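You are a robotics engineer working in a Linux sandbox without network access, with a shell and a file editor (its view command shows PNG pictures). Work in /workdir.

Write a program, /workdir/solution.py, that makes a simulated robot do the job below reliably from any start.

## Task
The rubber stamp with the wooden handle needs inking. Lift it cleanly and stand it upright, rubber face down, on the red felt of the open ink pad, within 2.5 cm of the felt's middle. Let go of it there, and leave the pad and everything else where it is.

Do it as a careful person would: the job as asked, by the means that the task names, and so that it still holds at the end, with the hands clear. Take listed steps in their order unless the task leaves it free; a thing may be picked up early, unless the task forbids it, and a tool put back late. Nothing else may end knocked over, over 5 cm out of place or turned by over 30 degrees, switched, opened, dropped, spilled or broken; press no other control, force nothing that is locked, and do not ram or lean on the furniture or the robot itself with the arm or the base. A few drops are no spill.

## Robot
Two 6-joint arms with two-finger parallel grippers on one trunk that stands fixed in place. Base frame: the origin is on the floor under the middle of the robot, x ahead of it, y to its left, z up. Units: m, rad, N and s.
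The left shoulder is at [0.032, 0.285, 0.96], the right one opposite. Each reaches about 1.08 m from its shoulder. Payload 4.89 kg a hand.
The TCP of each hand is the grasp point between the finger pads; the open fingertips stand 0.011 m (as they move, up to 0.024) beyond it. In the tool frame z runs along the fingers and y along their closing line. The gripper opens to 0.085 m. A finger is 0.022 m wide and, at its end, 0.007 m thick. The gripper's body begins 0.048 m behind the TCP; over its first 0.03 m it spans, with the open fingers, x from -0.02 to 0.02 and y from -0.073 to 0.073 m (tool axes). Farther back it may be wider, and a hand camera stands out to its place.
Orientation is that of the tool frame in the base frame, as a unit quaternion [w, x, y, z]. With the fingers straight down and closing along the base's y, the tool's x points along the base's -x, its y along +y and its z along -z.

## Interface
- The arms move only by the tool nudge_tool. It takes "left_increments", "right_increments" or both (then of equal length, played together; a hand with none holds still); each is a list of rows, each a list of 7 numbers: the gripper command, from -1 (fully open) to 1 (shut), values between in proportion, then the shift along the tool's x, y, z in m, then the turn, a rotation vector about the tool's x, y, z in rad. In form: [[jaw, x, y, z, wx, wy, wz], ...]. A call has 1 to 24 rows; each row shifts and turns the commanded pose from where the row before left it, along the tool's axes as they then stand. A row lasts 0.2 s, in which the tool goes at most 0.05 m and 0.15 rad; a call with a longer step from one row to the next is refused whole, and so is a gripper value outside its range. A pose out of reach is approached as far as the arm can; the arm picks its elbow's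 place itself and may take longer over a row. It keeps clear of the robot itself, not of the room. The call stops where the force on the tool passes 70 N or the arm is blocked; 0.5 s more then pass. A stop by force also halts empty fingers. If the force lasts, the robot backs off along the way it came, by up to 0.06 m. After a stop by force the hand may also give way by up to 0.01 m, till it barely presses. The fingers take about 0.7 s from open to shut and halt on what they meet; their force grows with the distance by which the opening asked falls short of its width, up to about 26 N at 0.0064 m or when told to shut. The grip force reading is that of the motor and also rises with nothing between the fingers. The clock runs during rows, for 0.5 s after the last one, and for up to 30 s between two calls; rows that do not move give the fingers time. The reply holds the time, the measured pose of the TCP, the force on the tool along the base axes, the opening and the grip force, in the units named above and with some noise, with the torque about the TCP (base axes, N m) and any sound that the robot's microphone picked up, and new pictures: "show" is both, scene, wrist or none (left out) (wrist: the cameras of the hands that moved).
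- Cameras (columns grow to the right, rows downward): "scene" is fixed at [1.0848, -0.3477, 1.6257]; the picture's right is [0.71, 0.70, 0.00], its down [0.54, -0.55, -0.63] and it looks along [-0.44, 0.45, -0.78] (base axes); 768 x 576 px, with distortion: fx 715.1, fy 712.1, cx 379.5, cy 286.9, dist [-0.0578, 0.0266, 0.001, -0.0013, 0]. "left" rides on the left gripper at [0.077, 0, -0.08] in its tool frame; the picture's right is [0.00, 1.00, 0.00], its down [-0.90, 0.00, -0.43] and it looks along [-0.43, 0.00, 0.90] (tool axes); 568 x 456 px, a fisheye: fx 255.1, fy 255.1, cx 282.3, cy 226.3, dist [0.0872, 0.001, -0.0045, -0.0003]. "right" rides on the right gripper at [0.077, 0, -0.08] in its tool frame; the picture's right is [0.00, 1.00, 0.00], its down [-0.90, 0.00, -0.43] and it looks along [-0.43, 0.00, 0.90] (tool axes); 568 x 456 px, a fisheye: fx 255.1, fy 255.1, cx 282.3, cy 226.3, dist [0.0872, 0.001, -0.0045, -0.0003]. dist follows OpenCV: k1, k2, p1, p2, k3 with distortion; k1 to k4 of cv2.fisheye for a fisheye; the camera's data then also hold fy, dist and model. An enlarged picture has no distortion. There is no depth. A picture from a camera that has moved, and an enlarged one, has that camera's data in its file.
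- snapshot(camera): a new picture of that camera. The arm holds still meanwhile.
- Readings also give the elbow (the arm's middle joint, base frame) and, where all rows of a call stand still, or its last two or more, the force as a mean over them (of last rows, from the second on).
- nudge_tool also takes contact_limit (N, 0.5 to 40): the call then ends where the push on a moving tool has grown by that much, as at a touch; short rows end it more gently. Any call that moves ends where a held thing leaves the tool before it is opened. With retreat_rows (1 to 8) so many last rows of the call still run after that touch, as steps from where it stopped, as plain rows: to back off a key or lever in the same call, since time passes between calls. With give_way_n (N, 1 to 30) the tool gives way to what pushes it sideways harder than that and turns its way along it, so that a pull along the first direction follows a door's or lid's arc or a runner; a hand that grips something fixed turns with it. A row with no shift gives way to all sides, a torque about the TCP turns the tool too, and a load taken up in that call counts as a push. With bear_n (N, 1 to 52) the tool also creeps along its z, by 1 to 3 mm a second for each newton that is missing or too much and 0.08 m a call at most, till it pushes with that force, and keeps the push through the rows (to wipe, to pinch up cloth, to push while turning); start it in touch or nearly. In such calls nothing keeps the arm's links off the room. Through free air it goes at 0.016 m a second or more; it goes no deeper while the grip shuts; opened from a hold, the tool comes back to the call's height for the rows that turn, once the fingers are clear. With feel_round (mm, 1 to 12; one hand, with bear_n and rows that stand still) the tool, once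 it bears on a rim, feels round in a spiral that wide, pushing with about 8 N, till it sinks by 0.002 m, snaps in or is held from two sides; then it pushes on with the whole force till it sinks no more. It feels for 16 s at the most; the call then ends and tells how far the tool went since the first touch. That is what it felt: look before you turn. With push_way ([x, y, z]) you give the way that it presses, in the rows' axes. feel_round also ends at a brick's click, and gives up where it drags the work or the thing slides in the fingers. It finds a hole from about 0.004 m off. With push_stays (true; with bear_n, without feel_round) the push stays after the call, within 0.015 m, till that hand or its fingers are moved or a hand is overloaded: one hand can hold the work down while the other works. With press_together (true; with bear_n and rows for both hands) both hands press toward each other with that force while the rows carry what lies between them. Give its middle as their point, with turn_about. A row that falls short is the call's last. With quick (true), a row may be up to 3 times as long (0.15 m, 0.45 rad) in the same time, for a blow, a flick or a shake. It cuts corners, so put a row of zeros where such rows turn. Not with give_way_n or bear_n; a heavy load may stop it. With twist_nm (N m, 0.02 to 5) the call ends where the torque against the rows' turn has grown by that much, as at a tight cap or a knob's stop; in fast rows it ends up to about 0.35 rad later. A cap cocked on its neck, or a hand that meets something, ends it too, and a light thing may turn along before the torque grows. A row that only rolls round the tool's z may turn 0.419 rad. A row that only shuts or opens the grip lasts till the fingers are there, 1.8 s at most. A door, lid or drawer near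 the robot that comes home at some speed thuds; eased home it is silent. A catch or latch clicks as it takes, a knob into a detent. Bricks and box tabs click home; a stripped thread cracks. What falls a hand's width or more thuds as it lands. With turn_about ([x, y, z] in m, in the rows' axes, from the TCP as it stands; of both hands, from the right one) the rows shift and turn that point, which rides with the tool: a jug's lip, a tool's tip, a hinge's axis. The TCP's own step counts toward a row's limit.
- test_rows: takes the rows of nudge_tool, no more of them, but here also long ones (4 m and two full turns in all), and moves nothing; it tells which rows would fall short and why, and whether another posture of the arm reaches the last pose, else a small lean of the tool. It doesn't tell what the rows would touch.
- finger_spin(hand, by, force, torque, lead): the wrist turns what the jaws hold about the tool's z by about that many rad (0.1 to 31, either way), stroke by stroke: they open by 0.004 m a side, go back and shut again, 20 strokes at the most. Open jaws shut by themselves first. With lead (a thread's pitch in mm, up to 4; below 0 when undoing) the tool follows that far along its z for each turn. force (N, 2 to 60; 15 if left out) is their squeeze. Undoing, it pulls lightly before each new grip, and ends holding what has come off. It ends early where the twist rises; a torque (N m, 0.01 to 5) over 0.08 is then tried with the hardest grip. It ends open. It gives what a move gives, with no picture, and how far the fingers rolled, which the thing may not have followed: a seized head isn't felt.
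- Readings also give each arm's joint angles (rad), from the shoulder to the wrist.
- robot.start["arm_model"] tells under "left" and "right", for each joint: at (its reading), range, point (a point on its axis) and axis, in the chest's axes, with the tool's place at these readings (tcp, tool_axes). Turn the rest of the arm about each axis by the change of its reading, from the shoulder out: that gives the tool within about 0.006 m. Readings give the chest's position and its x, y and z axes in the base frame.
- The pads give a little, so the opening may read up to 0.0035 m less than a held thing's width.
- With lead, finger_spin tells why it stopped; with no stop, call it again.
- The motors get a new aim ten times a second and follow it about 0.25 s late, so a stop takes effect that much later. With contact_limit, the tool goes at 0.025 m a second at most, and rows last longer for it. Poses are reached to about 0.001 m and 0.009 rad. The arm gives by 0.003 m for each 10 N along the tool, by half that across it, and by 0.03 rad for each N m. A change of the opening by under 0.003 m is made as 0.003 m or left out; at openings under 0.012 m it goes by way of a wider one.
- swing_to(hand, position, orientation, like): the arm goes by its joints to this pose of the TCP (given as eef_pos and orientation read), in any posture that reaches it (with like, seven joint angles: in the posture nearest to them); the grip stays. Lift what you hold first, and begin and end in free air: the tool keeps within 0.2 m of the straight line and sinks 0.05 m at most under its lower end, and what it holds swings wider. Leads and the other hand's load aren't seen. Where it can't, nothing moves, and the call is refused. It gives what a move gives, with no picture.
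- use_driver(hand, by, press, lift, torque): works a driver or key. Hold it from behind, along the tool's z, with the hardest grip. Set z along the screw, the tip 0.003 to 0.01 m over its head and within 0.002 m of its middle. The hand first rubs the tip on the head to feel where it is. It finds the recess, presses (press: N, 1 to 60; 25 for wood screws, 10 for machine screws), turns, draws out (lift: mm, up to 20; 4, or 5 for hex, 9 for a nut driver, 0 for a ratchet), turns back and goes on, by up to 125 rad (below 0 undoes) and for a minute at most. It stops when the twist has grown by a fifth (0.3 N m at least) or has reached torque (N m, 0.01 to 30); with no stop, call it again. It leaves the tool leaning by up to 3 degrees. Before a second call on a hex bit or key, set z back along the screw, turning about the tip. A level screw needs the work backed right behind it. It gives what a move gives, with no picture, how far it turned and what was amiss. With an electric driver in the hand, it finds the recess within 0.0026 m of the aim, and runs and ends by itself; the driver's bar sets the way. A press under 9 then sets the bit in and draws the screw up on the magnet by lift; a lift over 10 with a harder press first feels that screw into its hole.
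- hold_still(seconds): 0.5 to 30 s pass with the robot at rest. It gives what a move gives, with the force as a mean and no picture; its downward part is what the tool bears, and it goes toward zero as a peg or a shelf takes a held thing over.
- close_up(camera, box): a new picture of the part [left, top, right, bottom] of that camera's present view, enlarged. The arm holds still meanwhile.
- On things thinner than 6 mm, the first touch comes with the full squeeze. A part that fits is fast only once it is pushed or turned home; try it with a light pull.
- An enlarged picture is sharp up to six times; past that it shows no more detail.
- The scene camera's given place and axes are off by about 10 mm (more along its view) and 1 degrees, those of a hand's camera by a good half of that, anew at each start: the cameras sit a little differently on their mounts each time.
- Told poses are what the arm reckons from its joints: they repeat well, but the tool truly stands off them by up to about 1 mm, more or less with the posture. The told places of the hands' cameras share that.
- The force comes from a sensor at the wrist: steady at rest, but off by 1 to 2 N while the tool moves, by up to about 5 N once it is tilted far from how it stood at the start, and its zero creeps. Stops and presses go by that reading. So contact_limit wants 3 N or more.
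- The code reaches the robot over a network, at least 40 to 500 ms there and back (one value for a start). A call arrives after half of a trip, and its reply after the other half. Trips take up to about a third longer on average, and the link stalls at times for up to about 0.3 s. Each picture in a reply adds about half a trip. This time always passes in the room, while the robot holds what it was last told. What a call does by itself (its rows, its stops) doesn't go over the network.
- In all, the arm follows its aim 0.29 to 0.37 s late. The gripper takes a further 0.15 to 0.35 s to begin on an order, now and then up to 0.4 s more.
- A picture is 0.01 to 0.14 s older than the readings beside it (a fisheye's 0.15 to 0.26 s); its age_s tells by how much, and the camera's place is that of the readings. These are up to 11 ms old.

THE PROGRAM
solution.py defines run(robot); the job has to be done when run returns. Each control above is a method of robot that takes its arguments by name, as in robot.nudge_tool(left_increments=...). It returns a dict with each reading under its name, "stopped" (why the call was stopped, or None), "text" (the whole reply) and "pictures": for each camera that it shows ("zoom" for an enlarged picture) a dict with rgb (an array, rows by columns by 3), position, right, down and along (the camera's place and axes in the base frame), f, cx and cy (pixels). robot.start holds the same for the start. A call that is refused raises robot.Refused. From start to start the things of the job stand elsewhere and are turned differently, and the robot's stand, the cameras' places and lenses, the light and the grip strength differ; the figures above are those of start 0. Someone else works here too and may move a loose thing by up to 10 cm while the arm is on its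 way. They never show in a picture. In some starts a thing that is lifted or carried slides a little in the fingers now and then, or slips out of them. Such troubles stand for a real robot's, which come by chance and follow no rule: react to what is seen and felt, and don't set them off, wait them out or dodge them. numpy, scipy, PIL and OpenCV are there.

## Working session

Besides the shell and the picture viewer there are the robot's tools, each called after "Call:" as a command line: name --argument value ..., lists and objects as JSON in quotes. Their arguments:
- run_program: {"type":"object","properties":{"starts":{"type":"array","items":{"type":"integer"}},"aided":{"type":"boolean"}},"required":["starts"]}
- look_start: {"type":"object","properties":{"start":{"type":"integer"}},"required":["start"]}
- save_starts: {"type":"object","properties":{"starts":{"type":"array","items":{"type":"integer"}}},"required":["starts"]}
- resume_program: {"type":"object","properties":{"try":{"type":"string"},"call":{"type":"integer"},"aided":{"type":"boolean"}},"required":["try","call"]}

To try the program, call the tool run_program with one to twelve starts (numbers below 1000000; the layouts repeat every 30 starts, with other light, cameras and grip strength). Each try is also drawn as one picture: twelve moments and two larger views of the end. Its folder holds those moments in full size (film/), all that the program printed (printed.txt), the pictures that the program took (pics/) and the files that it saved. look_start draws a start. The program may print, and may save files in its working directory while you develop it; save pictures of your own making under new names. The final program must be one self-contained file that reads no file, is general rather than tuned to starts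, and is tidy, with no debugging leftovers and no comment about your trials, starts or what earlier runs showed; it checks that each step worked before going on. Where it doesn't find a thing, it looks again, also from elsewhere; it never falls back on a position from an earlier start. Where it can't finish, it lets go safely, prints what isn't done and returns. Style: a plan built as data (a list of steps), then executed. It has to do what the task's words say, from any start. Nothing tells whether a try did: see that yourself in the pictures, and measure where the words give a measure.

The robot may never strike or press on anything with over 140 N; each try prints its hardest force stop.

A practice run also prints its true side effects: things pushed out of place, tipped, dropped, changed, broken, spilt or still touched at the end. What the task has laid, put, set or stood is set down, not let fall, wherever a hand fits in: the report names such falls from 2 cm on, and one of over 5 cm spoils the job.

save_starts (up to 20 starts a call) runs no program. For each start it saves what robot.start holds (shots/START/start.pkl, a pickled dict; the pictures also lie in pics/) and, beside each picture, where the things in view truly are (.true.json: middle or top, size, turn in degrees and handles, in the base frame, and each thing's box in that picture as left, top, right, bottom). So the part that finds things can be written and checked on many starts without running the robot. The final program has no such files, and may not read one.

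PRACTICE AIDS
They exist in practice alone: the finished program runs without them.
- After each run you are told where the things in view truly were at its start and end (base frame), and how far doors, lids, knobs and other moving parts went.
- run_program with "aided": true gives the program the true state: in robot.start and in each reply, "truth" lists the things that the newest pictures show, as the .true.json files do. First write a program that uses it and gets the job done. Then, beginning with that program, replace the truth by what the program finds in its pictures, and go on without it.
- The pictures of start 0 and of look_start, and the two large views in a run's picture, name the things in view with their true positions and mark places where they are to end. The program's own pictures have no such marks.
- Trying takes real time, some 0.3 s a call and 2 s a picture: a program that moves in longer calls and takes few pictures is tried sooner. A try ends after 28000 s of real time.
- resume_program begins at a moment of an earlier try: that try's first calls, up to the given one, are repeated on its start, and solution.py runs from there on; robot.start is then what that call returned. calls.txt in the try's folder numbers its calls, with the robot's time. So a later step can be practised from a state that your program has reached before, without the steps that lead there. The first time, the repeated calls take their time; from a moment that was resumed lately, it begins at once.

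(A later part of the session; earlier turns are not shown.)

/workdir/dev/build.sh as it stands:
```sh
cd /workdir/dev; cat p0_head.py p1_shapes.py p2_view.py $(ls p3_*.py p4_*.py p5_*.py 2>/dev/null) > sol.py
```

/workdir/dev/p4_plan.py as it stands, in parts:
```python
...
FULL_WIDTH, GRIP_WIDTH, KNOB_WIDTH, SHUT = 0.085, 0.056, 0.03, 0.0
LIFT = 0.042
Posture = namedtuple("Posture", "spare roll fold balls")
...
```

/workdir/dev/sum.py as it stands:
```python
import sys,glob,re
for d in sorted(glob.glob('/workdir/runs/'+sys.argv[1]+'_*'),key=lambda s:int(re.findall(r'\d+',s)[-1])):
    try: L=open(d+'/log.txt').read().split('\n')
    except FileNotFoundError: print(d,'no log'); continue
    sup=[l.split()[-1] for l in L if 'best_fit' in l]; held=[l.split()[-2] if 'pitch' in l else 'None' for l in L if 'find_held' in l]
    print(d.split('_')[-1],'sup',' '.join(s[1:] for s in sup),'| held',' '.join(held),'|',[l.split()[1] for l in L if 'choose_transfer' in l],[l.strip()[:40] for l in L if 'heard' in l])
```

Call:
run_program --starts '[90,91,92,93,94,95,96,97,98,99]'

```text
start 90: the program ran to its end; ended at 92 s after 37 calls; force stops 0; side effects: none; picture: runs/016_start90/film.png
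truly, at the start (base frame, m): rubber stamp middle [1.006, -0.03, 0.919], turned 0.0 degrees; ink pad top [0.854, 0.091, 0.864], turned 27.0 degrees; ink pad middle [0.838, 0.123, 0.858], turned 27.0 degrees
truly, at the end (base frame, m): rubber stamp middle [0.853, 0.09, 0.903], turned 25.0 degrees; ink pad top [0.854, 0.091, 0.864], turned 27.0 degrees; ink pad middle [0.838, 0.123, 0.858], turned 27.0 degrees; half-lap joint sample middle [1.006, -0.03, 0.865], turned 90.0 degrees; thickness gauge lever middle [1.029, 0.448, 1.226], turned to -0.0 degrees (shut 0.0, open 70.0)
truly, parts that move: thickness gauge lever turns from 0 (shut) to 70 (open) degrees: -0 at the start, -0 to -0 on the way, -0 at the end
Done: the stamp stands on the middle of the felt.

start 91: the program ran to its end; ended at 77 s after 32 calls; force stops 0; side effects: none; picture: runs/016_start91/film.png
truly, at the start (base frame, m): rubber stamp middle [0.92, 0.06, 0.919], turned 0.0 degrees; ink pad top [0.879, 0.276, 0.864], turned 87.0 degrees
truly, at the end (base frame, m): rubber stamp middle [0.88, 0.276, 0.903], turned 89.0 degrees; ink pad top [0.879, 0.276, 0.864], turned 87.0 degrees; ink pad middle [0.843, 0.278, 0.858], turned 87.0 degrees; thickness gauge lever middle [1.029, 0.398, 1.226], turned to -0.0 degrees (shut 0.0, open 70.0); thickness gauge probe middle [1.06, 0.45, 1.123], slid to -0.0 (shut 0.0, open 0.07); half-lap joint sample middle [0.92, 0.06, 0.865], turned 90.0 degrees
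truly, parts that move: thickness gauge probe slides from 0 (shut) to 70 (open) mm: -0 at the start, -0 to -0 on the way, -0 at the end; thickness gauge lever turns from 0 (shut) to 70 (open) degrees: -0 at the start, -0 to -0 on the way, -0 at the end; thickness gauge switch switch turns from 0 (shut) to 90 (open) degrees: -0 at the start, -0 to -0 on the way, -0 at the end
Done: the stamp stands on the middle of the felt.

start 92: the program ran to its end; ended at 83 s after 35 calls; force stops 0; side effects: none; picture: runs/016_start92/film.png
truly, at the start (base frame, m): rubber stamp middle [0.787, -0.08, 0.919], turned 0.0 degrees; ink pad top [0.871, 0.264, 0.864], turned -162.0 degrees; half-lap joint sample middle [0.787, -0.08, 0.865], turned 90.0 degrees
truly, at the end (base frame, m): rubber stamp middle [0.872, 0.263, 0.903], turned 17.0 degrees; ink pad top [0.871, 0.264, 0.864], turned -162.0 degrees; ink pad middle [0.882, 0.229, 0.858], turned -162.0 degrees; thickness gauge lever middle [1.029, 0.398, 1.226], turned to -0.0 degrees (shut 0.0, open 70.0); thickness gauge probe middle [1.06, 0.45, 1.123], slid to -0.0 (shut 0.0, open 0.07); half-lap joint sample middle [0.787, -0.08, 0.865], turned 90.0 degrees
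truly, parts that move: thickness gauge probe slides from 0 (shut) to 70 (open) mm: -0 at the start, -0 to -0 on the way, -0 at the end; thickness gauge lever turns from 0 (shut) to 70 (open) degrees: -0 at the start, -0 to -0 on the way, -0 at the end; strapping machine switch switch turns from 0 (shut) to 90 (open) degrees: -0 at the start, -0 to -0 on the way, -0 at the end; thickness gauge switch switch turns from 0 (shut) to 90 (open) degrees: -0 at the start, -0 to -0 on the way, -0 at the end
Done: the stamp stands on the middle of the felt.

start 93: the program ran to its end; ended at 79 s after 34 calls; force stops 0; side effects: none; picture: runs/016_start93/film.png
truly, at the start (base frame, m): rubber stamp middle [0.92, -0.043, 0.919], turned 0.0 degrees; ink pad top [1.08, 0.223, 0.864], turned 126.0 degrees
truly, at the end (base frame, m): rubber stamp middle [1.08, 0.224, 0.903], turned -48.0 degrees; ink pad top [1.08, 0.223, 0.864], turned 126.0 degrees; thickness gauge lever middle [1.029, 0.398, 1.226], turned to -0.0 degrees (shut 0.0, open 70.0); thickness gauge probe middle [1.06, 0.45, 1.123], slid to -0.0 (shut 0.0, open 0.07); ink pad middle [1.051, 0.202, 0.858], turned 126.0 degrees; thickness gauge switch switch middle [0.989, 0.685, 0.892], turned to -0.0 degrees (shut 0.0, open 90.0); half-lap joint sample middle [0.92, -0.043, 0.865], turned 90.0 degrees
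truly, parts that move: thickness gauge probe slides from 0 (shut) to 70 (open) mm: -0 at the start, -0 to -0 on the way, -0 at the end; thickness gauge lever turns from 0 (shut) to 70 (open) degrees: -0 at the start, -0 to -0 on the way, -0 at the end; thickness gauge switch switch turns from 0 (shut) to 90 (open) degrees: -0 at the start, -0 to -0 on the way, -0 at the end
Done: the stamp stands on the middle of the felt.

start 94: the program ran to its end; ended at 88 s after 36 calls; force stops 0; side effects: none; picture: runs/016_start94/film.png
truly, at the start (base frame, m): rubber stamp middle [0.833, -0.13, 0.919], turned 0.0 degrees; ink pad top [1.001, -0.11, 0.864], turned -29.0 degrees
truly, at the end (base frame, m): rubber stamp middle [1.001, -0.111, 0.903], turned -30.0 degrees; ink pad top [1.001, -0.11, 0.864], turned -29.0 degrees; half-lap joint sample middle [0.833, -0.13, 0.865], turned 90.0 degrees; ink pad middle [1.019, -0.078, 0.858], turned -29.0 degrees; inspection card middle [1.25, -0.1, 0.851], turned 0.0 degrees
truly, parts that move: thickness gauge lever turns from 0 (shut) to 70 (open) degrees: -0 at the start, -0 to -0 on the way, -0 at the end
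Done: the stamp stands on the middle of the felt.

start 95: the program ran to its end; ended at 75 s after 32 calls; force stops 0; side effects: none; picture: runs/016_start95/film.png
truly, at the start (base frame, m): rubber stamp middle [0.867, -0.03, 0.919], turned 0.0 degrees; ink pad top [0.918, 0.218, 0.864], turned -81.0 degrees; half-lap joint sample middle [0.867, -0.03, 0.865], turned 90.0 degrees
truly, at the end (base frame, m): rubber stamp middle [0.918, 0.218, 0.903], turned 100.0 degrees; ink pad top [0.918, 0.218, 0.864], turned -80.0 degrees; ink pad middle [0.954, 0.224, 0.858], turned -80.0 degrees; half-lap joint sample middle [0.867, -0.03, 0.865], turned 90.0 degrees; thickness gauge lever middle [1.079, 0.448, 1.226], turned to -0.0 degrees (shut 0.0, open 70.0); thickness gauge probe middle [1.11, 0.5, 1.123], slid to -0.0 (shut 0.0, open 0.07)
truly, parts that move: thickness gauge lever turns from 0 (shut) to 70 (open) degrees: -0 at the start, -0 to -0 on the way, -0 at the end; thickness gauge probe slides from 0 (shut) to 70 (open) mm: -0 at the start, -0 to -0 on the way, -0 at the end
Done: the stamp stands on the middle of the felt.

start 96: the program ran to its end; ended at 84 s after 32 calls; force stops 0; side effects: none; picture: runs/016_start96/film.png
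truly, at the start (base frame, m): rubber stamp middle [1.042, -0.13, 0.919], turned 0.0 degrees; ink pad top [0.951, 0.03, 0.864], turned 42.0 degrees
truly, at the end (base frame, m): rubber stamp middle [0.951, 0.029, 0.903], turned 43.0 degrees; ink pad top [0.951, 0.03, 0.864], turned 42.0 degrees; ink pad middle [0.927, 0.057, 0.858], turned 42.0 degrees; half-lap joint sample middle [1.042, -0.13, 0.865], turned 90.0 degrees; thickness gauge lever middle [1.029, 0.348, 1.226], turned to -0.0 degrees (shut 0.0, open 70.0); inspection card middle [1.25, -0.1, 0.851], turned 0.0 degrees; thickness gauge probe middle [1.06, 0.4, 1.123], slid to -0.0 (shut 0.0, open 0.07)
truly, parts that move: thickness gauge lever turns from 0 (shut) to 70 (open) degrees: -0 at the start, -0 to -0 on the way, -0 at the end; thickness gauge probe slides from 0 (shut) to 70 (open) mm: -0 at the start, -0 to -0 on the way, -0 at the end
Done: the stamp stands on the middle of the felt.

start 97: the program ran to its end; ended at 97 s after 34 calls; force stops 0; side effects: none; picture: runs/016_start97/film.png
truly, at the start (base frame, m): rubber stamp middle [0.941, -0.08, 0.919], turned 0.0 degrees; ink pad top [0.922, 0.195, 0.864], turned -34.0 degrees; thickness gauge lever middle [0.979, 0.398, 1.226], turned to -0.0 degrees (shut 0.0, open 70.0); thickness gauge probe middle [1.01, 0.45, 1.123], slid to -0.0 (shut 0.0, open 0.07); half-lap joint sample middle [0.941, -0.08, 0.865], turned 90.0 degrees
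truly, at the end (base frame, m): rubber stamp middle [0.92, 0.196, 0.903], turned -33.0 degrees; ink pad top [0.922, 0.195, 0.864], turned -34.0 degrees; ink pad middle [0.942, 0.225, 0.858], turned -34.0 degrees; thickness gauge lever middle [0.979, 0.398, 1.226], turned to -0.0 degrees (shut 0.0, open 70.0); thickness gauge probe middle [1.01, 0.45, 1.123], slid to -0.0 (shut 0.0, open 0.07); half-lap joint sample middle [0.941, -0.08, 0.865], turned 90.0 degrees
truly, parts that move: thickness gauge lever turns from 0 (shut) to 70 (open) degrees: -0 at the start, -0 to -0 on the way, -0 at the end; thickness gauge probe slides from 0 (shut) to 70 (open) mm: -0 at the start, -0 to -0 on the way, -0 at the end
Done: the stamp stands on the middle of the felt.

start 98: the program ran to its end; ended at 80 s after 32 calls; force stops 0; side effects: none; picture: runs/016_start98/film.png
truly, at the start (base frame, m): rubber stamp middle [1.013, -0.13, 0.919], turned 0.0 degrees; ink pad top [0.864, 0.171, 0.864], turned -83.0 degrees; ink pad middle [0.9, 0.175, 0.858], turned -83.0 degrees
truly, at the end (base frame, m): rubber stamp middle [0.864, 0.17, 0.903], turned 92.0 degrees; ink pad top [0.864, 0.171, 0.864], turned -83.0 degrees; ink pad middle [0.9, 0.175, 0.858], turned -83.0 degrees; thickness gauge lever middle [0.979, 0.348, 1.226], turned to -0.0 degrees (shut 0.0, open 70.0); thickness gauge probe middle [1.01, 0.4, 1.123], slid to -0.0 (shut 0.0, open 0.07); half-lap joint sample middle [1.013, -0.13, 0.865], turned 90.0 degrees
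truly, parts that move: thickness gauge lever turns from 0 (shut) to 70 (open) degrees: -0 at the start, -0 to -0 on the way, -0 at the end; thickness gauge probe slides from 0 (shut) to 70 (open) mm: -0 at the start, -0 to -0 on the way, -0 at the end
Done: the stamp stands on the middle of the felt.

start 99: the program ran to its end; ended at 81 s after 32 calls; force stops 0; side effects: none; picture: runs/016_start99/film.png
truly, at the start (base frame, m): rubber stamp middle [0.862, -0.08, 0.919], turned 0.0 degrees; ink pad top [0.866, 0.17, 0.864], turned -32.0 degrees
truly, at the end (base frame, m): rubber stamp middle [0.865, 0.173, 0.903], turned -32.0 degrees; ink pad top [0.866, 0.17, 0.864], turned -32.0 degrees; ink pad middle [0.885, 0.201, 0.858], turned -32.0 degrees; half-lap joint sample middle [0.862, -0.08, 0.865], turned 90.0 degrees; thickness gauge lever middle [1.029, 0.398, 1.226], turned to -0.0 degrees (shut 0.0, open 70.0); thickness gauge probe middle [1.06, 0.45, 1.123], slid to -0.0 (shut 0.0, open 0.07)
truly, parts that move: thickness gauge lever turns from 0 (shut) to 70 (open) degrees: -0 at the start, -0 to -0 on the way, -0 at the end; thickness gauge probe slides from 0 (shut) to 70 (open) mm: -0 at the start, -0 to -0 on the way, -0 at the end
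Done: the stamp stands on the middle of the felt.
```

View /workdir/runs/016_start93/film.png

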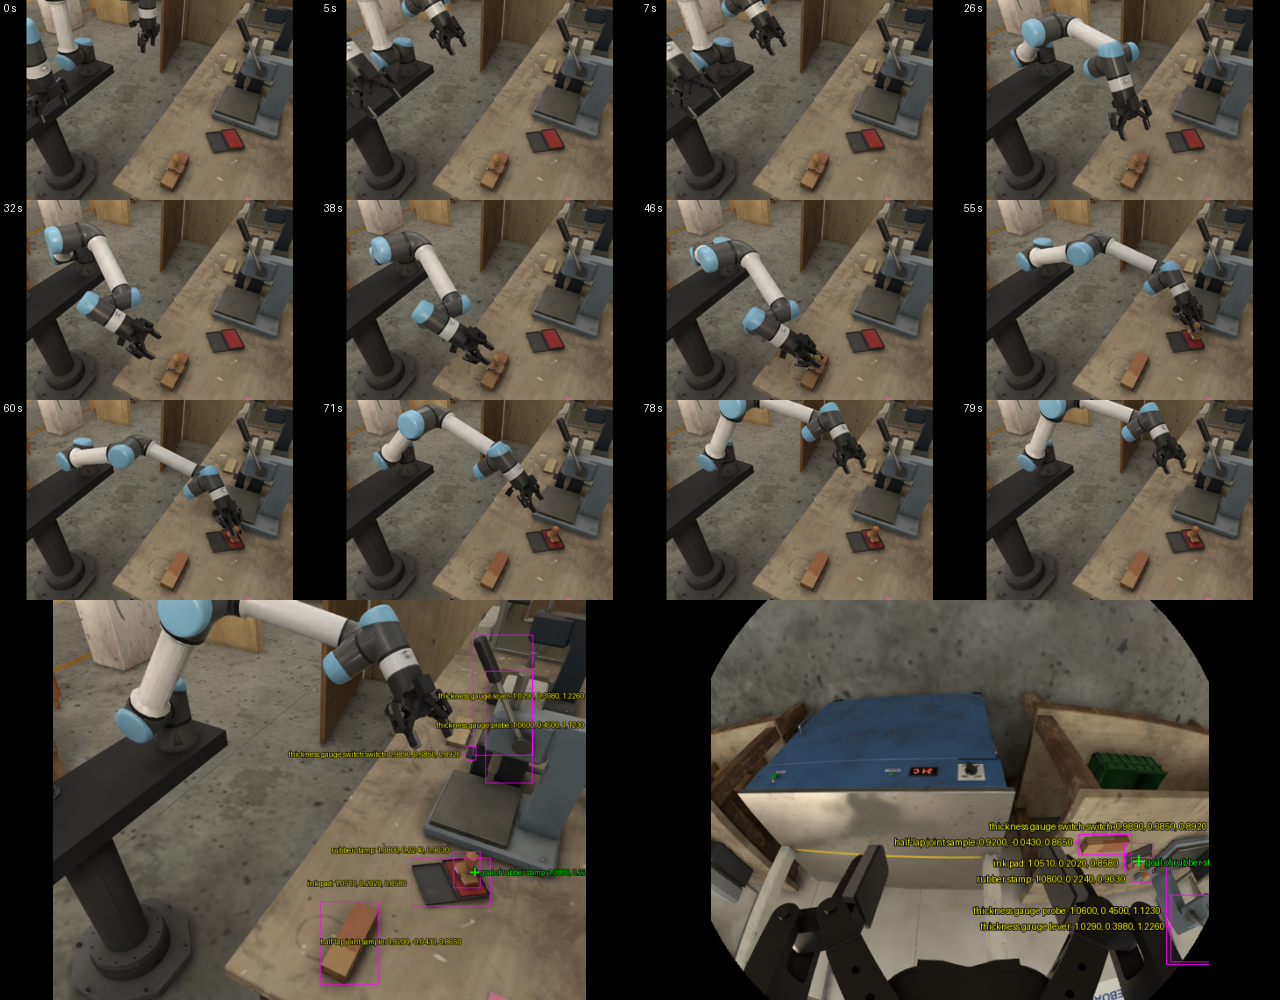

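```bash
cd /workdir; python3 dev/sum.py 016; cat dev/lg.sh dev/inj.sh; ls dev; sh dev/lg.sh 016 90 . 70
```

```text
start90 sup .67 .59 .73 .65 .78 .63 .67 .70 .65 .74 | held 51.0 48.8 50.0 | ['4.4', '3.5'] []
start91 sup .66 .62 .78 .82 .75 .78 .81 .75 | held 30.8 29.9 30.9 | ['3.6', '2.2'] []
start92 sup .63 .72 .70 .64 .79 .74 .81 .84 .69 | held 18.4 18.7 18.2 | ['4.9', '2.4'] []
start93 sup .63 .66 .62 .85 .72 .74 .74 .67 .69 | held 54.2 54.1 54.8 | ['9.1', '7.4'] []
start94 sup .58 .77 .48 .63 .65 .67 .77 .79 .65 .77 | held 35.7 35.6 36.0 | ['4.2', '1.0'] []
start95 sup .65 .68 .65 .79 .71 .74 .80 .78 | held 28.0 30.3 30.6 | ['4.4', '3.0'] []
start96 sup .60 .63 .58 .80 .80 .84 .86 .76 | held 49.7 50.6 50.2 | ['3.6', '2.7'] []
start97 sup .61 .66 .76 .80 .86 .90 .87 .67 .82 | held 49.5 50.4 50.0 | ['3.8', '2.9'] []
start98 sup .58 .65 .71 .81 .83 .87 .87 .81 | held 49.4 49.9 49.9 | ['8.6', '6.7'] []
start99 sup .51 .72 .85 .71 .84 .87 .85 .71 | held 23.2 27.0 26.9 | ['2.3', '1.8'] []
# compact log: lg.sh RUN START [from] [lines]
awk '/truth/{k=$4$5$6$7$8; if(k==last) next; last=k} {print}' /workdir/runs/$1_start$2/log.txt | sed -n "/${3:-FAULT}/,\$p" | cut -c1-170 | head -${4:-60}
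cd /workdir/dev; sh build.sh; (cat sol.py hook.py; echo "$1"; cat fault.py) > ../solution.py; python3 -c "import sys; sys.path.insert(0,'/workdir'); import solution"
a.png
aided_base.py
ba.py
benches.pkl
build.sh
cal25.npy
cals.pkl
cam.py
data.py
f1.txt
f2.txt
fallen.py
fault.py
felts09.pkl
felts0[.pkl
felts10.pkl
hook.py
inj.sh
items.pkl
lg.sh
m0.png
m1.png
m2.png
m3.png
m4.png
mk.py
mkb.py
mont.py
montage.py
p0_head.py
p1_shapes.py
p2_view.py
p3_find.py
p4_old.txt
p4_plan.py
p5_run.py
reach.py
replay.py
sol.py
sum.py
synth.py
t.py
t2.py
t3.py
t4.py
t5.py
tb.py
      find_felt [0.848 0.091 0.868] y27 t0 0.92/1.00
      find_felt [0.842 0.081 0.874] y27 t0 0.92/1.00
      find_felt [0.863 0.075 0.865] y26 t0 0.94/1.00
      best_fit [ 1.04  -0.048  0.919] y4 t3 0.67
      best_fit [ 1.027 -0.023  0.927] y172 t5 0.59
      best_fit [ 1.001 -0.028  0.917] y-1 t2 0.73
look over the bench | call 6 t=18 cpu 8.3 | right [ 0.62 -0.2   1.2 ] az-0 t35 _ w0.0853 | stamp [ 1.001 -0.028  0.917] y-1 t2
      find_felt [0.854 0.089 0.865] y27 t0 0.88/1.00
look at the felt | call 8 t=23 cpu 0.3 | right [0.841 0.037 1.018] az60 t36 _ w0.0853 | stamp [ 1.001 -0.028  0.917] y-1 t2
      best_fit [ 1.011 -0.027  0.936] y178 t2 0.65
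      best_fit [ 1.012 -0.032  0.934] y-1 t1 0.78
look at the stamp | call 12 t=32 cpu 4.7 | right [ 0.911 -0.01   1.102] az-10 t46 _ w0.0853 | stamp [ 1.012 -0.032  0.934] y-1 t0
      choose_transfer 4.4 right final=True rest [0.854 0.089 0.926] y27 t0 tool [0.854 0.089 0.925] az53 t50 _
choose a grip | call 12 t=32 cpu 0.2 | right [ 0.911 -0.01   1.102] az-10 t46 _ w0.0853 | stamp [ 1.012 -0.032  0.934] y-1 t0
      best_fit [ 1.012 -0.027  0.939] y1 t3 0.63
come near the stamp | call 15 t=40 cpu 0.1 | right [ 0.943 -0.065  0.998] az25 t50 _ w0.0564 | stamp [ 1.012 -0.027  0.939] y1 t0
      best_fit [ 1.007 -0.029  0.94 ] y0 t1 0.67
close in | call 17 t=44 cpu 0.1 | right [ 0.981 -0.042  0.967] az26 t50 _ w0.0564 | stamp [ 1.007 -0.029  0.94 ] y0 t0
      best_fit [ 1.007 -0.03   0.94 ] y1 t0 0.70
put the fingers around the stamp | call 19 t=48 cpu 0.1 | right [ 1.007 -0.03   0.938] az26 t50 _ w0.0564 | stamp [ 1.007 -0.03   0.94 ] y1 t0
grip the stamp | call 20 t=51 cpu 0.0 | right [ 1.007 -0.03   0.938] az26 t50 _ w0.0307 | stamp [ 1.007 -0.03   0.94 ] y1 t0
      find_held [-0.002  0.    -0.001] pitch 51.0 0.74
lift the stamp | call 22 t=54 cpu 0.3 | right [ 1.007 -0.03   0.98 ] az26 t50 _ w0.0307 | stamp [ 1.007 -0.03   0.982] y1 t0
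      choose_transfer 3.5 right final=True rest [0.854 0.089 0.926] y27 t0 tool [0.854 0.088 0.924] az53 t51 _
      find_held [-0.001 -0.    -0.001] pitch 48.8 0.72
      find_felt [0.854 0.09  0.863] y27 t0 0.89/0.81
carry the stamp | call 24 t=59 cpu 0.5 | right [0.855 0.089 0.946] az53 t51 _ w0.0307 | stamp [0.855 0.089 0.948] y27 t0
      call 26 STOP stopped in row 10 (right hand): the force on the tool changed by as much as was asked; the commanded pose now 
      find_held [-0.001 -0.    -0.002] pitch 50.0 0.59
      find_felt [0.854 0.09  0.864] y27 t0 0.90/0.71
set the stamp down | call 27 t=65 cpu 0.5 | right [0.854 0.091 0.923] az51 t49 _ w0.0307 | stamp [0.854 0.09  0.924] y27 t0
let go | call 28 t=68 cpu 0.0 | right [0.854 0.091 0.923] az51 t49 _ w0.0561 | stamp [0.854 0.09  0.924] y27 t0
withdraw | call 30 t=73 cpu 0.0 | right [0.812 0.037 0.982] az51 t49 _ w0.0853 | stamp [0.854 0.09  0.924] y27 t0
look over the bench | call 30 t=73 cpu 0.0 | right [0.812 0.037 0.982] az51 t49 _ w0.0853 | stamp [0.854 0.09  0.924] y27 t0
      find_felt [0.854 0.089 0.865] y27 t0 0.80/1.00
look at the felt | call 32 t=75 cpu 0.3 | right [0.831 0.051 1.017] az60 t36 _ w0.0853 | stamp [0.854 0.09  0.924] y27 t0
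      best_fit [0.852 0.089 0.924] y29 t2 0.65
      best_fit [0.852 0.089 0.923] y26 t0 0.74
look at the stamp | call 37 t=92 cpu 5.8 | left [0.85  0.09  1.064] az-40 t24 _ w0.0853 | stamp [0.85  0.091 0.928] y26 t0
PRINT Done: the stamp stands on the middle of the felt.
```

```bash
cd /workdir/dev; sed -i 's/^LIFT = 0.042/LIFT = 0.055/' p4_plan.py; grep -n LIFT p*.py; cat fault.py; sh inj.sh "_DROPS=1; _SEED=11; _TILT=(0,40)"
```

```text
p4_plan.py:5:LIFT = 0.055
p4_plan.py:105:        spare = np.minimum(arm.spare, posture(hand, R, p + LIFT * UP).spare)
p5_run.py:4:FREE, CARRYING, NEAR, LIFTING, FEELING = (0.035, 7), (0.016, 5), (0.012, 4), (0.007, 2), (0.003, 2)
p5_run.py:264:        self.body.move(self.hand, [self.body.tool(self.hand).moved(LIFT * UP)], LIFTING)

# ---- fault injection for practice (not part of the final file)
import zlib as _z
_F = {'n': 0}
_carry_to = Job.carry_to
def _bad_carry(self, goal):
    if _F['n'] < _DROPS:
        _F['n'] += 1
        rng = np.random.default_rng(_z.crc32(repr(self.body.robot.start['left_eef_pos']).encode()) + _F['n'] + _SEED)
        tool = self.body.tool(self.hand)
        path = choose_path(self.bench, self.hand, tool, goal, self.held)
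        k = int(rng.uniform(0.0, 1.0) * 60) + 1
        self.body.move(self.hand, path[:k], CARRYING)
        tool = self.body.tool(self.hand)
        a = rng.uniform(0, 2 * np.pi); ang = np.radians(rng.uniform(*_TILT))
        best = None
        for a in rng.uniform(0, 2 * np.pi, 20):
            g = Pose(turn(ang * np.array([np.cos(a), np.sin(a), 0])) @ tool.R, tool.p + 0.008 * UP)
            if np.isfinite(self.bench.effort(self.hand, g.R[None], g.p[None])[0]): best = g; break
        if best: self.body.follow(self.hand, [best], CARRYING)
        _note('   FAULT drop at', k, 'tilt', np.degrees(ang) if best else 0)
        self.body.set_opening(self.hand, 0.045); self.body.set_opening(self.hand, SHUT)
        raise Setback('injected drop')
    return _carry_to(self, goal)
Job.carry_to = _bad_carry
```

Call:
run_program --starts '[3,7,14,21,26,18]' --aided true

```text
start 3: the program ran to its end; ended at 276 s after 101 calls; force stops 0; side effects: none; picture: runs/017_start3/film.png
truly, at the start (base frame, m): rubber stamp middle [0.92, -0.043, 0.919], turned 0.0 degrees; ink pad top [1.08, 0.223, 0.864], turned 126.0 degrees
truly, at the end (base frame, m): rubber stamp middle [1.079, 0.223, 0.903], turned -53.0 degrees; ink pad top [1.08, 0.223, 0.864], turned 126.0 degrees; thickness gauge lever middle [1.029, 0.398, 1.226], turned to -0.0 degrees (shut 0.0, open 70.0); half-lap joint sample middle [0.92, -0.043, 0.865], turned 90.0 degrees; ink pad middle [1.051, 0.202, 0.858], turned 126.0 degrees; thickness gauge probe middle [1.06, 0.45, 1.123], slid to -0.0 (shut 0.0, open 0.07)
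truly, parts that move: thickness gauge probe slides from 0 (shut) to 70 (open) mm: -0 at the start, -0 to -0 on the way, -0 at the end; thickness gauge lever turns from 0 (shut) to 70 (open) degrees: -0 at the start, -0 to -0 on the way, -0 at the end
Setback in the step to carry the stamp: injected drop.
Done: the stamp stands on the middle of the felt.

start 7: the program ran to its end; ended at 167 s after 73 calls; force stops 0; side effects: none; picture: runs/017_start7/film.png
truly, at the start (base frame, m): rubber stamp middle [0.941, -0.08, 0.919], turned 0.0 degrees; ink pad top [0.922, 0.195, 0.864], turned -34.0 degrees
truly, at the end (base frame, m): rubber stamp middle [0.92, 0.196, 0.903], turned -35.0 degrees; ink pad top [0.922, 0.195, 0.864], turned -34.0 degrees; ink pad middle [0.942, 0.225, 0.858], turned -34.0 degrees; thickness gauge lever middle [0.979, 0.398, 1.226], turned to -0.0 degrees (shut 0.0, open 70.0); thickness gauge probe middle [1.01, 0.45, 1.123], slid to -0.0 (shut 0.0, open 0.07); half-lap joint sample middle [0.941, -0.08, 0.865], turned 90.0 degrees; inspection card middle [1.2, -0.05, 0.851], turned 0.0 degrees
truly, parts that move: thickness gauge lever turns from 0 (shut) to 70 (open) degrees: -0 at the start, -0 to -0 on the way, -0 at the end; thickness gauge probe slides from 0 (shut) to 70 (open) mm: -0 at the start, -0 to -0 on the way, -0 at the end
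Setback in the step to carry the stamp: injected drop.
Setback in the step to lift the stamp: stopped in row 10 (left hand): the held thing left the tool.
Done: the stamp stands on the middle of the felt.

start 14: the program ran to its end; ended at 205 s after 79 calls; force stops 0; side effects: none; picture: runs/017_start14/film.png
truly, at the start (base frame, m): rubber stamp middle [0.87, 0.026, 0.919], turned 0.0 degrees; ink pad top [0.838, 0.289, 0.864], turned 21.0 degrees; ink pad middle [0.825, 0.323, 0.858], turned 21.0 degrees; half-lap joint sample middle [0.87, 0.026, 0.865], turned 90.0 degrees
truly, at the end (base frame, m): rubber stamp middle [0.834, 0.297, 0.903], turned 25.0 degrees; ink pad top [0.838, 0.289, 0.864], turned 21.0 degrees; ink pad middle [0.825, 0.323, 0.858], turned 21.0 degrees; half-lap joint sample middle [0.87, 0.026, 0.865], turned 90.0 degrees; thickness gauge lever middle [0.979, 0.398, 1.226], turned to -0.0 degrees (shut 0.0, open 70.0); thickness gauge probe middle [1.01, 0.45, 1.123], slid to -0.0 (shut 0.0, open 0.07)
truly, parts that move: thickness gauge lever turns from 0 (shut) to 70 (open) degrees: -0 at the start, -0 to -0 on the way, -0 at the end; thickness gauge probe slides from 0 (shut) to 70 (open) mm: -0 at the start, -0 to -0 on the way, -0 at the end; thickness gauge switch switch turns from 0 (shut) to 90 (open) degrees: -0 at the start, -0 to -0 on the way, -0 at the end
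Setback in the step to carry the stamp: injected drop.
Done: the stamp stands on the middle of the felt.

start 21: the program ran to its end; ended at 239 s after 90 calls; force stops 0; side effects: none; picture: runs/017_start21/film.png
truly, at the start (base frame, m): rubber stamp middle [0.876, -0.03, 0.919], turned 0.0 degrees; ink pad top [0.976, 0.333, 0.864], turned 180.0 degrees; half-lap joint sample middle [0.876, -0.03, 0.865], turned 90.0 degrees
truly, at the end (base frame, m): rubber stamp middle [0.978, 0.335, 0.903], turned -6.0 degrees; ink pad top [0.976, 0.333, 0.864], turned 180.0 degrees; thickness gauge lever middle [1.029, 0.448, 1.226], turned to -0.0 degrees (shut 0.0, open 70.0); thickness gauge probe middle [1.06, 0.5, 1.123], slid to -0.0 (shut 0.0, open 0.07); ink pad middle [0.976, 0.297, 0.858], turned 180.0 degrees; half-lap joint sample middle [0.876, -0.03, 0.865], turned 90.0 degrees; thickness gauge switch switch middle [0.989, 0.735, 0.892], turned to -0.0 degrees (shut 0.0, open 90.0)
truly, parts that move: thickness gauge probe slides from 0 (shut) to 70 (open) mm: -0 at the start, -0 to -0 on the way, -0 at the end; thickness gauge lever turns from 0 (shut) to 70 (open) degrees: -0 at the start, -0 to -0 on the way, -0 at the end; thickness gauge switch switch turns from 0 (shut) to 90 (open) degrees: -0 at the start, -0 to -0 on the way, -0 at the end
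Setback in the step to carry the stamp: injected drop.
Setback in the step to put the fingers around the stamp: the stamp is no longer as it was seen.
Done: the stamp stands on the middle of the felt.

start 26: the program ran to its end; ended at 219 s after 83 calls; force stops 0; side effects: none; picture: runs/017_start26/film.png
truly, at the start (base frame, m): rubber stamp middle [0.815, -0.13, 0.919], turned 0.0 degrees; ink pad top [0.824, 0.274, 0.864], turned -50.0 degrees; half-lap joint sample middle [0.815, -0.13, 0.865], turned 90.0 degrees
truly, at the end (base frame, m): rubber stamp middle [0.824, 0.274, 0.903], turned -50.0 degrees; ink pad top [0.824, 0.274, 0.864], turned -50.0 degrees; ink pad middle [0.852, 0.297, 0.858], turned -50.0 degrees; thickness gauge lever middle [1.029, 0.348, 1.226], turned to -0.0 degrees (shut 0.0, open 70.0); thickness gauge probe middle [1.06, 0.4, 1.123], slid to -0.0 (shut 0.0, open 0.07); thickness gauge switch switch middle [0.989, 0.635, 0.892], turned to -0.0 degrees (shut 0.0, open 90.0)
truly, parts that move: thickness gauge lever turns from 0 (shut) to 70 (open) degrees: -0 at the start, -0 to -0 on the way, -0 at the end; thickness gauge probe slides from 0 (shut) to 70 (open) mm: -0 at the start, -0 to -0 on the way, -0 at the end; thickness gauge switch switch turns from 0 (shut) to 90 (open) degrees: -0 at the start, -0 to -0 on the way, -0 at the end
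Setback in the step to carry the stamp: injected drop.
Done: the stamp stands on the middle of the felt.

start 18: the program ran to its end; ended at 384 s after 114 calls; force stops 0; side effects: stamp tipped; stamp was dropped, not set down; rubber stamp was let fall 7 cm into its place; picture: runs/017_start18/film.png
truly, at the start (base frame, m): rubber stamp middle [0.903, -0.13, 0.919], turned 0.0 degrees; ink pad top [1.021, 0.173, 0.864], turned 94.0 degrees; half-lap joint sample middle [0.903, -0.13, 0.865], turned 90.0 degrees
truly, at the end (base frame, m): rubber stamp middle [1.056, 0.08, 0.866], turned 93.0 degrees; ink pad top [1.021, 0.173, 0.864], turned 94.0 degrees; ink pad middle [0.985, 0.17, 0.858], turned 94.0 degrees; half-lap joint sample middle [0.903, -0.13, 0.865], turned 90.0 degrees; thickness gauge lever middle [1.079, 0.348, 1.226], turned to -0.0 degrees (shut 0.0, open 70.0); thickness gauge probe middle [1.11, 0.4, 1.123], slid to -0.0 (shut 0.0, open 0.07); inspection card middle [1.3, -0.1, 0.851], turned 0.0 degrees
truly, parts that move: thickness gauge probe slides from 0 (shut) to 70 (open) mm: -0 at the start, -0 to -0 on the way, -0 at the end; thickness gauge lever turns from 0 (shut) to 70 (open) degrees: -0 at the start, -0 to -0 on the way, -0 at the end
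Setback in the step to carry the stamp: injected drop.
Setback in the step to choose a grip: no hand can take the stamp where it lies.
Setback in the step to choose a grip: no hand can take the stamp where it lies.
Setback in the step to choose a grip: no hand can take the stamp where it lies.
Setback in the step to choose a grip: no hand can take the stamp where it lies.
Setback in the step to choose a grip: no hand can take the stamp where it lies.
Setback in the step to choose a grip: no hand can take the stamp where it lies.
Setback in the step to choose a grip: no hand can take the stamp where it lies.
Setback in the step to choose a grip: no hand can take the stamp where it lies.
Not done: the stamp was not seen standing on the middle of the felt.
```

View /workdir/runs/017_start18/film.png

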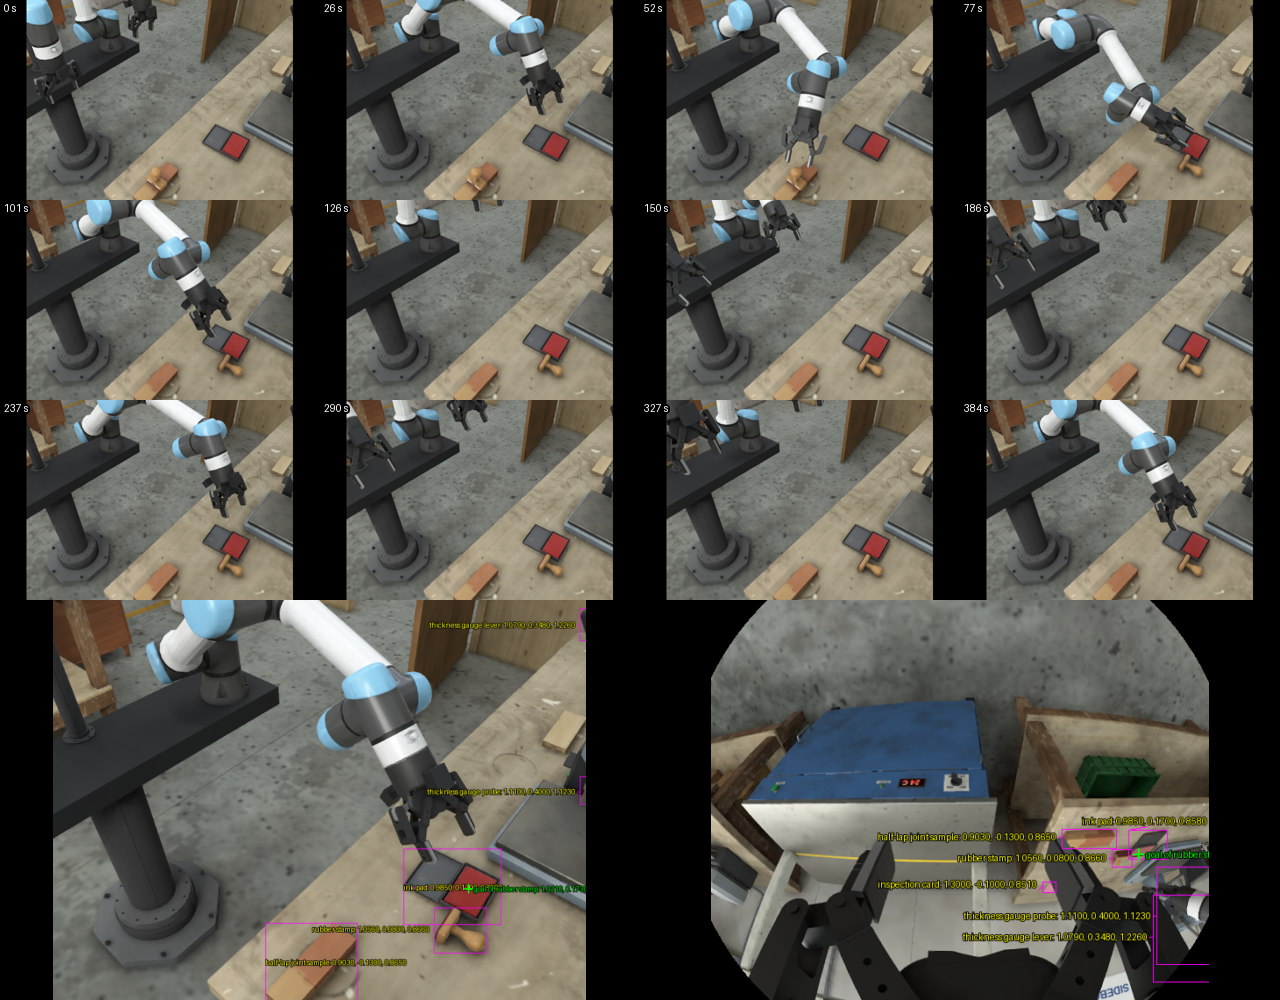

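```bash
cd /workdir; sh dev/lg.sh 017 18 FAULT 30; echo; sh dev/lg.sh 017 14 FAULT 200 | tail -32; echo;  sh dev/lg.sh 017 7 FAULT 50
```

```text
   FAULT drop at 48 tilt 29.014890886709562
      call 25 truth [1.078, 0.081, 0.866] 93.0 89
carry the stamp | call 26 t=80 cpu 0.1 | left [0.996 0.108 0.957] az13 t72 _ w0.0000 | stamp [ 0.904 -0.13   0.996] y178 t0
PRINT Setback in the step to carry the stamp: injected drop.
lower the load | call 26 t=80 cpu 0.0 | left [0.996 0.108 0.957] az13 t72 _ w0.0000 | stamp [ 0.904 -0.13   0.996] y178 t0
back away | call 28 t=86 cpu 0.0 | left [0.931 0.092 0.998] az13 t72 _ w0.0850 | stamp [0.994 0.108 0.956] y-108 t29
look over the bench | call 28 t=86 cpu 0.0 | left [0.931 0.092 0.998] az13 t72 _ w0.0850 | stamp [0.994 0.108 0.956] y-108 t29
      find_felt [1.019 0.173 0.865] y95 t0 0.94/1.00
look at the felt | call 30 t=90 cpu 0.3 | left [0.975 0.181 1.016] az-10 t36 _ w0.0850 | stamp [0.994 0.108 0.956] y-108 t29
      best_fit [1.083 0.079 0.859] y93 t88 0.81
      best_fit [1.081 0.081 0.863] y93 t88 0.79
look at the stamp | call 34 t=101 cpu 3.9 | left [0.981 0.079 1.025] az-0 t46 _ w0.0850 | stamp [1.075 0.081 0.868] y93 t88
      choose_transfer None
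choose a grip | call 34 t=101 cpu 0.6 | left [0.981 0.079 1.025] az-0 t46 _ w0.0850 | stamp None
PRINT Setback in the step to choose a grip: no hand can take the stamp where it lies.
lower the load | call 34 t=101 cpu 0.0 | left [0.981 0.079 1.025] az-0 t46 _ w0.0850 | stamp None
back away | call 34 t=101 cpu 0.0 | left [0.981 0.079 1.025] az-0 t46 _ w0.0850 | stamp None
      best_fit [1.091 0.078 0.852] y91 t88 0.62
      best_fit [1.086 0.09  0.854] y92 t90 0.63
      best_fit [1.081 0.092 0.852] y153 t98 0.71
look over the bench | call 40 t=126 cpu 6.9 | left [0.681 0.2   1.28 ] az-10 t20 _ w0.0850 | stamp [1.081 0.092 0.852] y153 t98
      find_felt [1.019 0.174 0.864] y95 t0 0.92/1.00
look at the felt | call 42 t=131 cpu 0.3 | left [0.974 0.181 1.015] az-10 t36 _ w0.0850 | stamp [1.081 0.092 0.852] y153 t98
      best_fit [1.081 0.08  0.863] y93 t88 0.82
look at the stamp | call 44 t=136 cpu 2.2 | left [0.981 0.11  1.019] az-10 t46 _ w0.0850 | stamp [1.075 0.081 0.867] y93 t88
      choose_transfer None
choose a grip | call 44 t=136 cpu 0.7 | left [0.981 0.11  1.019] az-10 t46 _ w0.0850 | stamp None
PRINT Setback in the step to choose a grip: no hand can take the stamp where it lies.
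lower the load | call 44 t=136 cpu 0.0 | left [0.981 0.11  1.019] az-10 t46 _ w0.0850 | stamp None
back away | call 44 t=136 cpu 0.0 | left [0.981 0.11  1.019] az-10 t46 _ w0.0850 | stamp None

      best_fit [0.904 0.172 0.864] y102 t109 0.78
come near the stamp | call 59 t=158 cpu 0.2 | right [0.874 0.086 0.932] az70 t55 ^ w0.0564 | stamp [0.904 0.172 0.864] y102 t109
      best_fit [0.904 0.171 0.865] y103 t108 0.80
close in | call 61 t=162 cpu 0.1 | right [0.892 0.13  0.9  ] az73 t55 ^ w0.0560 | stamp [0.904 0.171 0.865] y103 t108
      best_fit [0.904 0.169 0.866] y100 t108 0.87
put the fingers around the stamp | call 63 t=166 cpu 0.1 | right [0.902 0.165 0.876] az74 t55 ^ w0.0560 | stamp [0.904 0.169 0.866] y100 t108
      call 64 truth [0.904, 0.17, 0.866] 102.0 109
grip the stamp | call 64 t=169 cpu 0.0 | right [0.903 0.165 0.875] az74 t54 ^ w0.0304 | stamp [0.904 0.169 0.866] y100 t108
      call 65 truth [0.904, 0.17, 0.92] 102.0 109
      find_held None
lift the stamp | call 66 t=173 cpu 1.6 | right [0.903 0.165 0.93 ] az74 t55 ^ w0.0304 | stamp [0.904 0.169 0.92 ] y99 t108
      choose_transfer 9.0 right final=True rest [0.838 0.288 0.924] y27 t0 tool [0.83  0.282 0.925] az51 t59 _
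      call 67 truth [0.854, 0.262, 0.953] 14.0 33
      call 68 truth [0.838, 0.289, 0.945] 26.0 9
      find_held None
      find_felt [0.837 0.289 0.863] y21 t0 0.94/0.79
carry the stamp | call 69 t=183 cpu 1.8 | right [0.829 0.282 0.947] az51 t59 _ w0.0304 | stamp [0.838 0.288 0.946] y27 t0
      call 70 truth [0.838, 0.29, 0.945] 26.0 8
      call 71 STOP stopped in row 9 (right hand): the force on the tool changed by as much as was asked; the commanded pose now l
      call 71 truth [0.838, 0.289, 0.927] 26.0 9
      find_held None
      find_felt [0.838 0.289 0.863] y21 t0 0.90/0.78
set the stamp down | call 72 t=190 cpu 1.5 | right [0.829 0.283 0.929] az51 t59 _ w0.0304 | stamp [0.838 0.289 0.928] y27 t0
      call 73 truth [0.834, 0.297, 0.925] 25.0 0
let go | call 73 t=193 cpu 0.0 | right [0.829 0.283 0.929] az51 t59 _ w0.0560 | stamp [0.838 0.289 0.928] y27 t0
withdraw | call 75 t=198 cpu 0.0 | right [0.78  0.223 0.974] az51 t59 _ w0.0851 | stamp [0.838 0.289 0.928] y27 t0
look over the bench | call 75 t=198 cpu 0.0 | right [0.78  0.223 0.974] az51 t59 _ w0.0851 | stamp [0.838 0.289 0.928] y27 t0
      find_felt [0.837 0.287 0.863] y20 t0 0.75/1.00
look at the felt | call 77 t=202 cpu 0.2 | right [0.786 0.201 1.03 ] az60 t46 _ w0.0851 | stamp [0.838 0.289 0.928] y27 t0
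      best_fit [0.835 0.298 0.922] y24 t2 0.69
look at the stamp | call 79 t=205 cpu 2.3 | right [0.787 0.2   1.094] az60 t46 _ w0.0851 | stamp [0.833 0.294 0.926] y24 t0
PRINT Done: the stamp stands on the middle of the felt.

   FAULT drop at 32 tilt 28.879615313049086
      call 23 truth [1.063, 0.006, 0.866] 154.0 108
carry the stamp | call 24 t=58 cpu 0.0 | left [0.932 0.061 0.954] az-14 t70 _ w0.0000 | stamp [ 0.942 -0.081  0.996] y-1 t0
PRINT Setback in the step to carry the stamp: injected drop.
lower the load | call 24 t=58 cpu 0.0 | left [0.932 0.061 0.954] az-14 t70 _ w0.0000 | stamp [ 0.942 -0.081  0.996] y-1 t0
back away | call 26 t=63 cpu 0.0 | left [0.868 0.078 0.998] az-14 t70 _ w0.0848 | stamp [0.931 0.061 0.955] y-22 t29
look over the bench | call 26 t=63 cpu 0.0 | left [0.868 0.078 0.998] az-14 t70 _ w0.0848 | stamp [0.931 0.061 0.955] y-22 t29
      find_felt [0.922 0.194 0.864] y-34 t0 0.88/1.00
look at the felt | call 28 t=68 cpu 0.3 | left [0.92  0.194 1.004] az-0 t24 _ w0.0848 | stamp [0.931 0.061 0.955] y-22 t29
      best_fit [1.065 0.003 0.864] y157 t108 0.66
      best_fit [1.063 0.006 0.867] y153 t108 0.67
look at the stamp | call 32 t=76 cpu 4.1 | left [0.965 0.021 1.03 ] az-10 t46 _ w0.0848 | stamp [1.063 0.006 0.867] y153 t108
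      choose_transfer 410.9 left final=False rest [1.071 0.14  0.866] y180 t107 tool [1.021 0.14  0.912] az-1 t56 _
choose a grip | call 32 t=76 cpu 1.0 | left [0.965 0.021 1.03 ] az-10 t46 _ w0.0848 | stamp [1.063 0.006 0.867] y153 t108
      best_fit [1.063 0.002 0.867] y154 t108 0.55
come near the stamp | call 35 t=84 cpu 0.2 | left [0.944 0.062 0.972] az-25 t55 _ w0.0561 | stamp [1.063 0.002 0.867] y154 t108
      best_fit [1.064 0.002 0.871] y152 t102 0.63
close in | call 37 t=89 cpu 0.1 | left [0.988 0.046 0.939] az-31 t55 _ w0.0561 | stamp [1.064 0.002 0.871] y152 t102
      best_fit [1.063 0.003 0.869] y152 t105 0.67
put the fingers around the stamp | call 39 t=93 cpu 0.1 | left [1.018 0.028 0.912] az-29 t61 _ w0.0561 | stamp [1.063 0.003 0.869] y152 t105
      call 40 truth [1.063, 0.005, 0.866] 153.0 109
grip the stamp | call 40 t=95 cpu 0.0 | left [1.018 0.028 0.913] az-29 t61 _ w0.0304 | stamp [1.063 0.003 0.869] y152 t105
      call 41 STOP stopped in row 10 (left hand): the held thing left the tool; the commanded pose is now the measured one
      call 41 truth [0.937, 0.041, 0.912] 16.0 2
lift the stamp | call 41 t=97 cpu 0.0 | left [1.017 0.028 0.967] az-29 t61 _ w0.0000 | stamp [1.063 0.003 0.869] y152 t105
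PRINT Setback in the step to lift the stamp: stopped in row 10 (left hand): the held thing left the tool.
lower the load | call 41 t=97 cpu 0.0 | left [1.017 0.028 0.967] az-29 t61 _ w0.0000 | stamp [1.063 0.003 0.869] y152 t105
      call 42 truth [0.941, 0.043, 0.911] 16.0 0
back away | call 43 t=102 cpu 0.0 | left [0.964 0.058 1.02 ] az-29 t61 _ w0.0853 | stamp [1.063 0.003 0.924] y152 t105
look over the bench | call 43 t=102 cpu 0.0 | left [0.964 0.058 1.02 ] az-29 t61 _ w0.0853 | stamp [1.063 0.003 0.924] y152 t105
      find_felt [0.921 0.195 0.864] y-34 t0 0.89/1.00
look at the felt | call 45 t=106 cpu 0.3 | left [0.92  0.194 1.005] az0 t24 _ w0.0853 | stamp [1.063 0.003 0.924] y152 t105
      best_fit [ 0.916 -0.062  0.952] y-90 t25 0.38
      best_fit [0.941 0.04  0.909] y17 t1 0.84
      best_fit [0.943 0.043 0.908] y16 t1 0.84
look at the stamp | call 51 t=121 cpu 6.2 | left [0.896 0.033 1.06 ] az10 t36 _ w0.0853 | stamp [0.94  0.042 0.911] y16 t0
      choose_transfer 2.8 left final=True rest [0.921 0.195 0.925] y-34 t0 tool [0.922 0.195 0.924] az-30 t45 _
choose a grip | call 51 t=121 cpu 0.3 | left [0.896 0.033 1.06 ] az10 t36 _ w0.0853 | stamp [0.94  0.042 0.911] y16 t0
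      best_fit [0.942 0.043 0.91 ] y16 t1 0.90
come near the stamp | call 54 t=128 cpu 0.1 | left [0.874 0.018 0.981] az20 t45 _ w0.0565 | stamp [0.942 0.043 0.91 ] y16 t0
      best_fit [0.941 0.043 0.911] y16 t1 0.94
close in | call 56 t=132 cpu 0.1 | left [0.912 0.032 0.942] az20 t45 _ w0.0565 | stamp [0.941 0.043 0.911] y16 t0
      best_fit [0.94  0.043 0.912] y16 t1 0.87
put the fingers around the stamp | call 58 t=136 cpu 0.1 | left [0.942 0.043 0.91 ] az19 t45 _ w0.0565 | stamp [0.94  0.043 0.912] y16 t0
      call 59 truth [0.941, 0.042, 0.911] 16.0 0
grip the stamp | call 59 t=139 cpu 0.0 | left [0.942 0.042 0.91 ] az20 t45 _ w0.0304 | stamp [0.94  0.043 0.912] y16 t0
      call 60 truth [0.941, 0.043, 0.966] 16.0 0
      find_held [-0.001  0.    -0.002] pitch 44.7 0.81
lift the stamp | call 61 t=142 cpu 0.3 | left [0.942 0.043 0.965] az20 t45 _ w0.0304 | stamp [0.941 0.042 0.967] y15 t0
      choose_transfer 1.3 left final=True rest [0.921 0.195 0.925] y-34 t0 tool [0.922 0.194 0.924] az-29 t45 _
```

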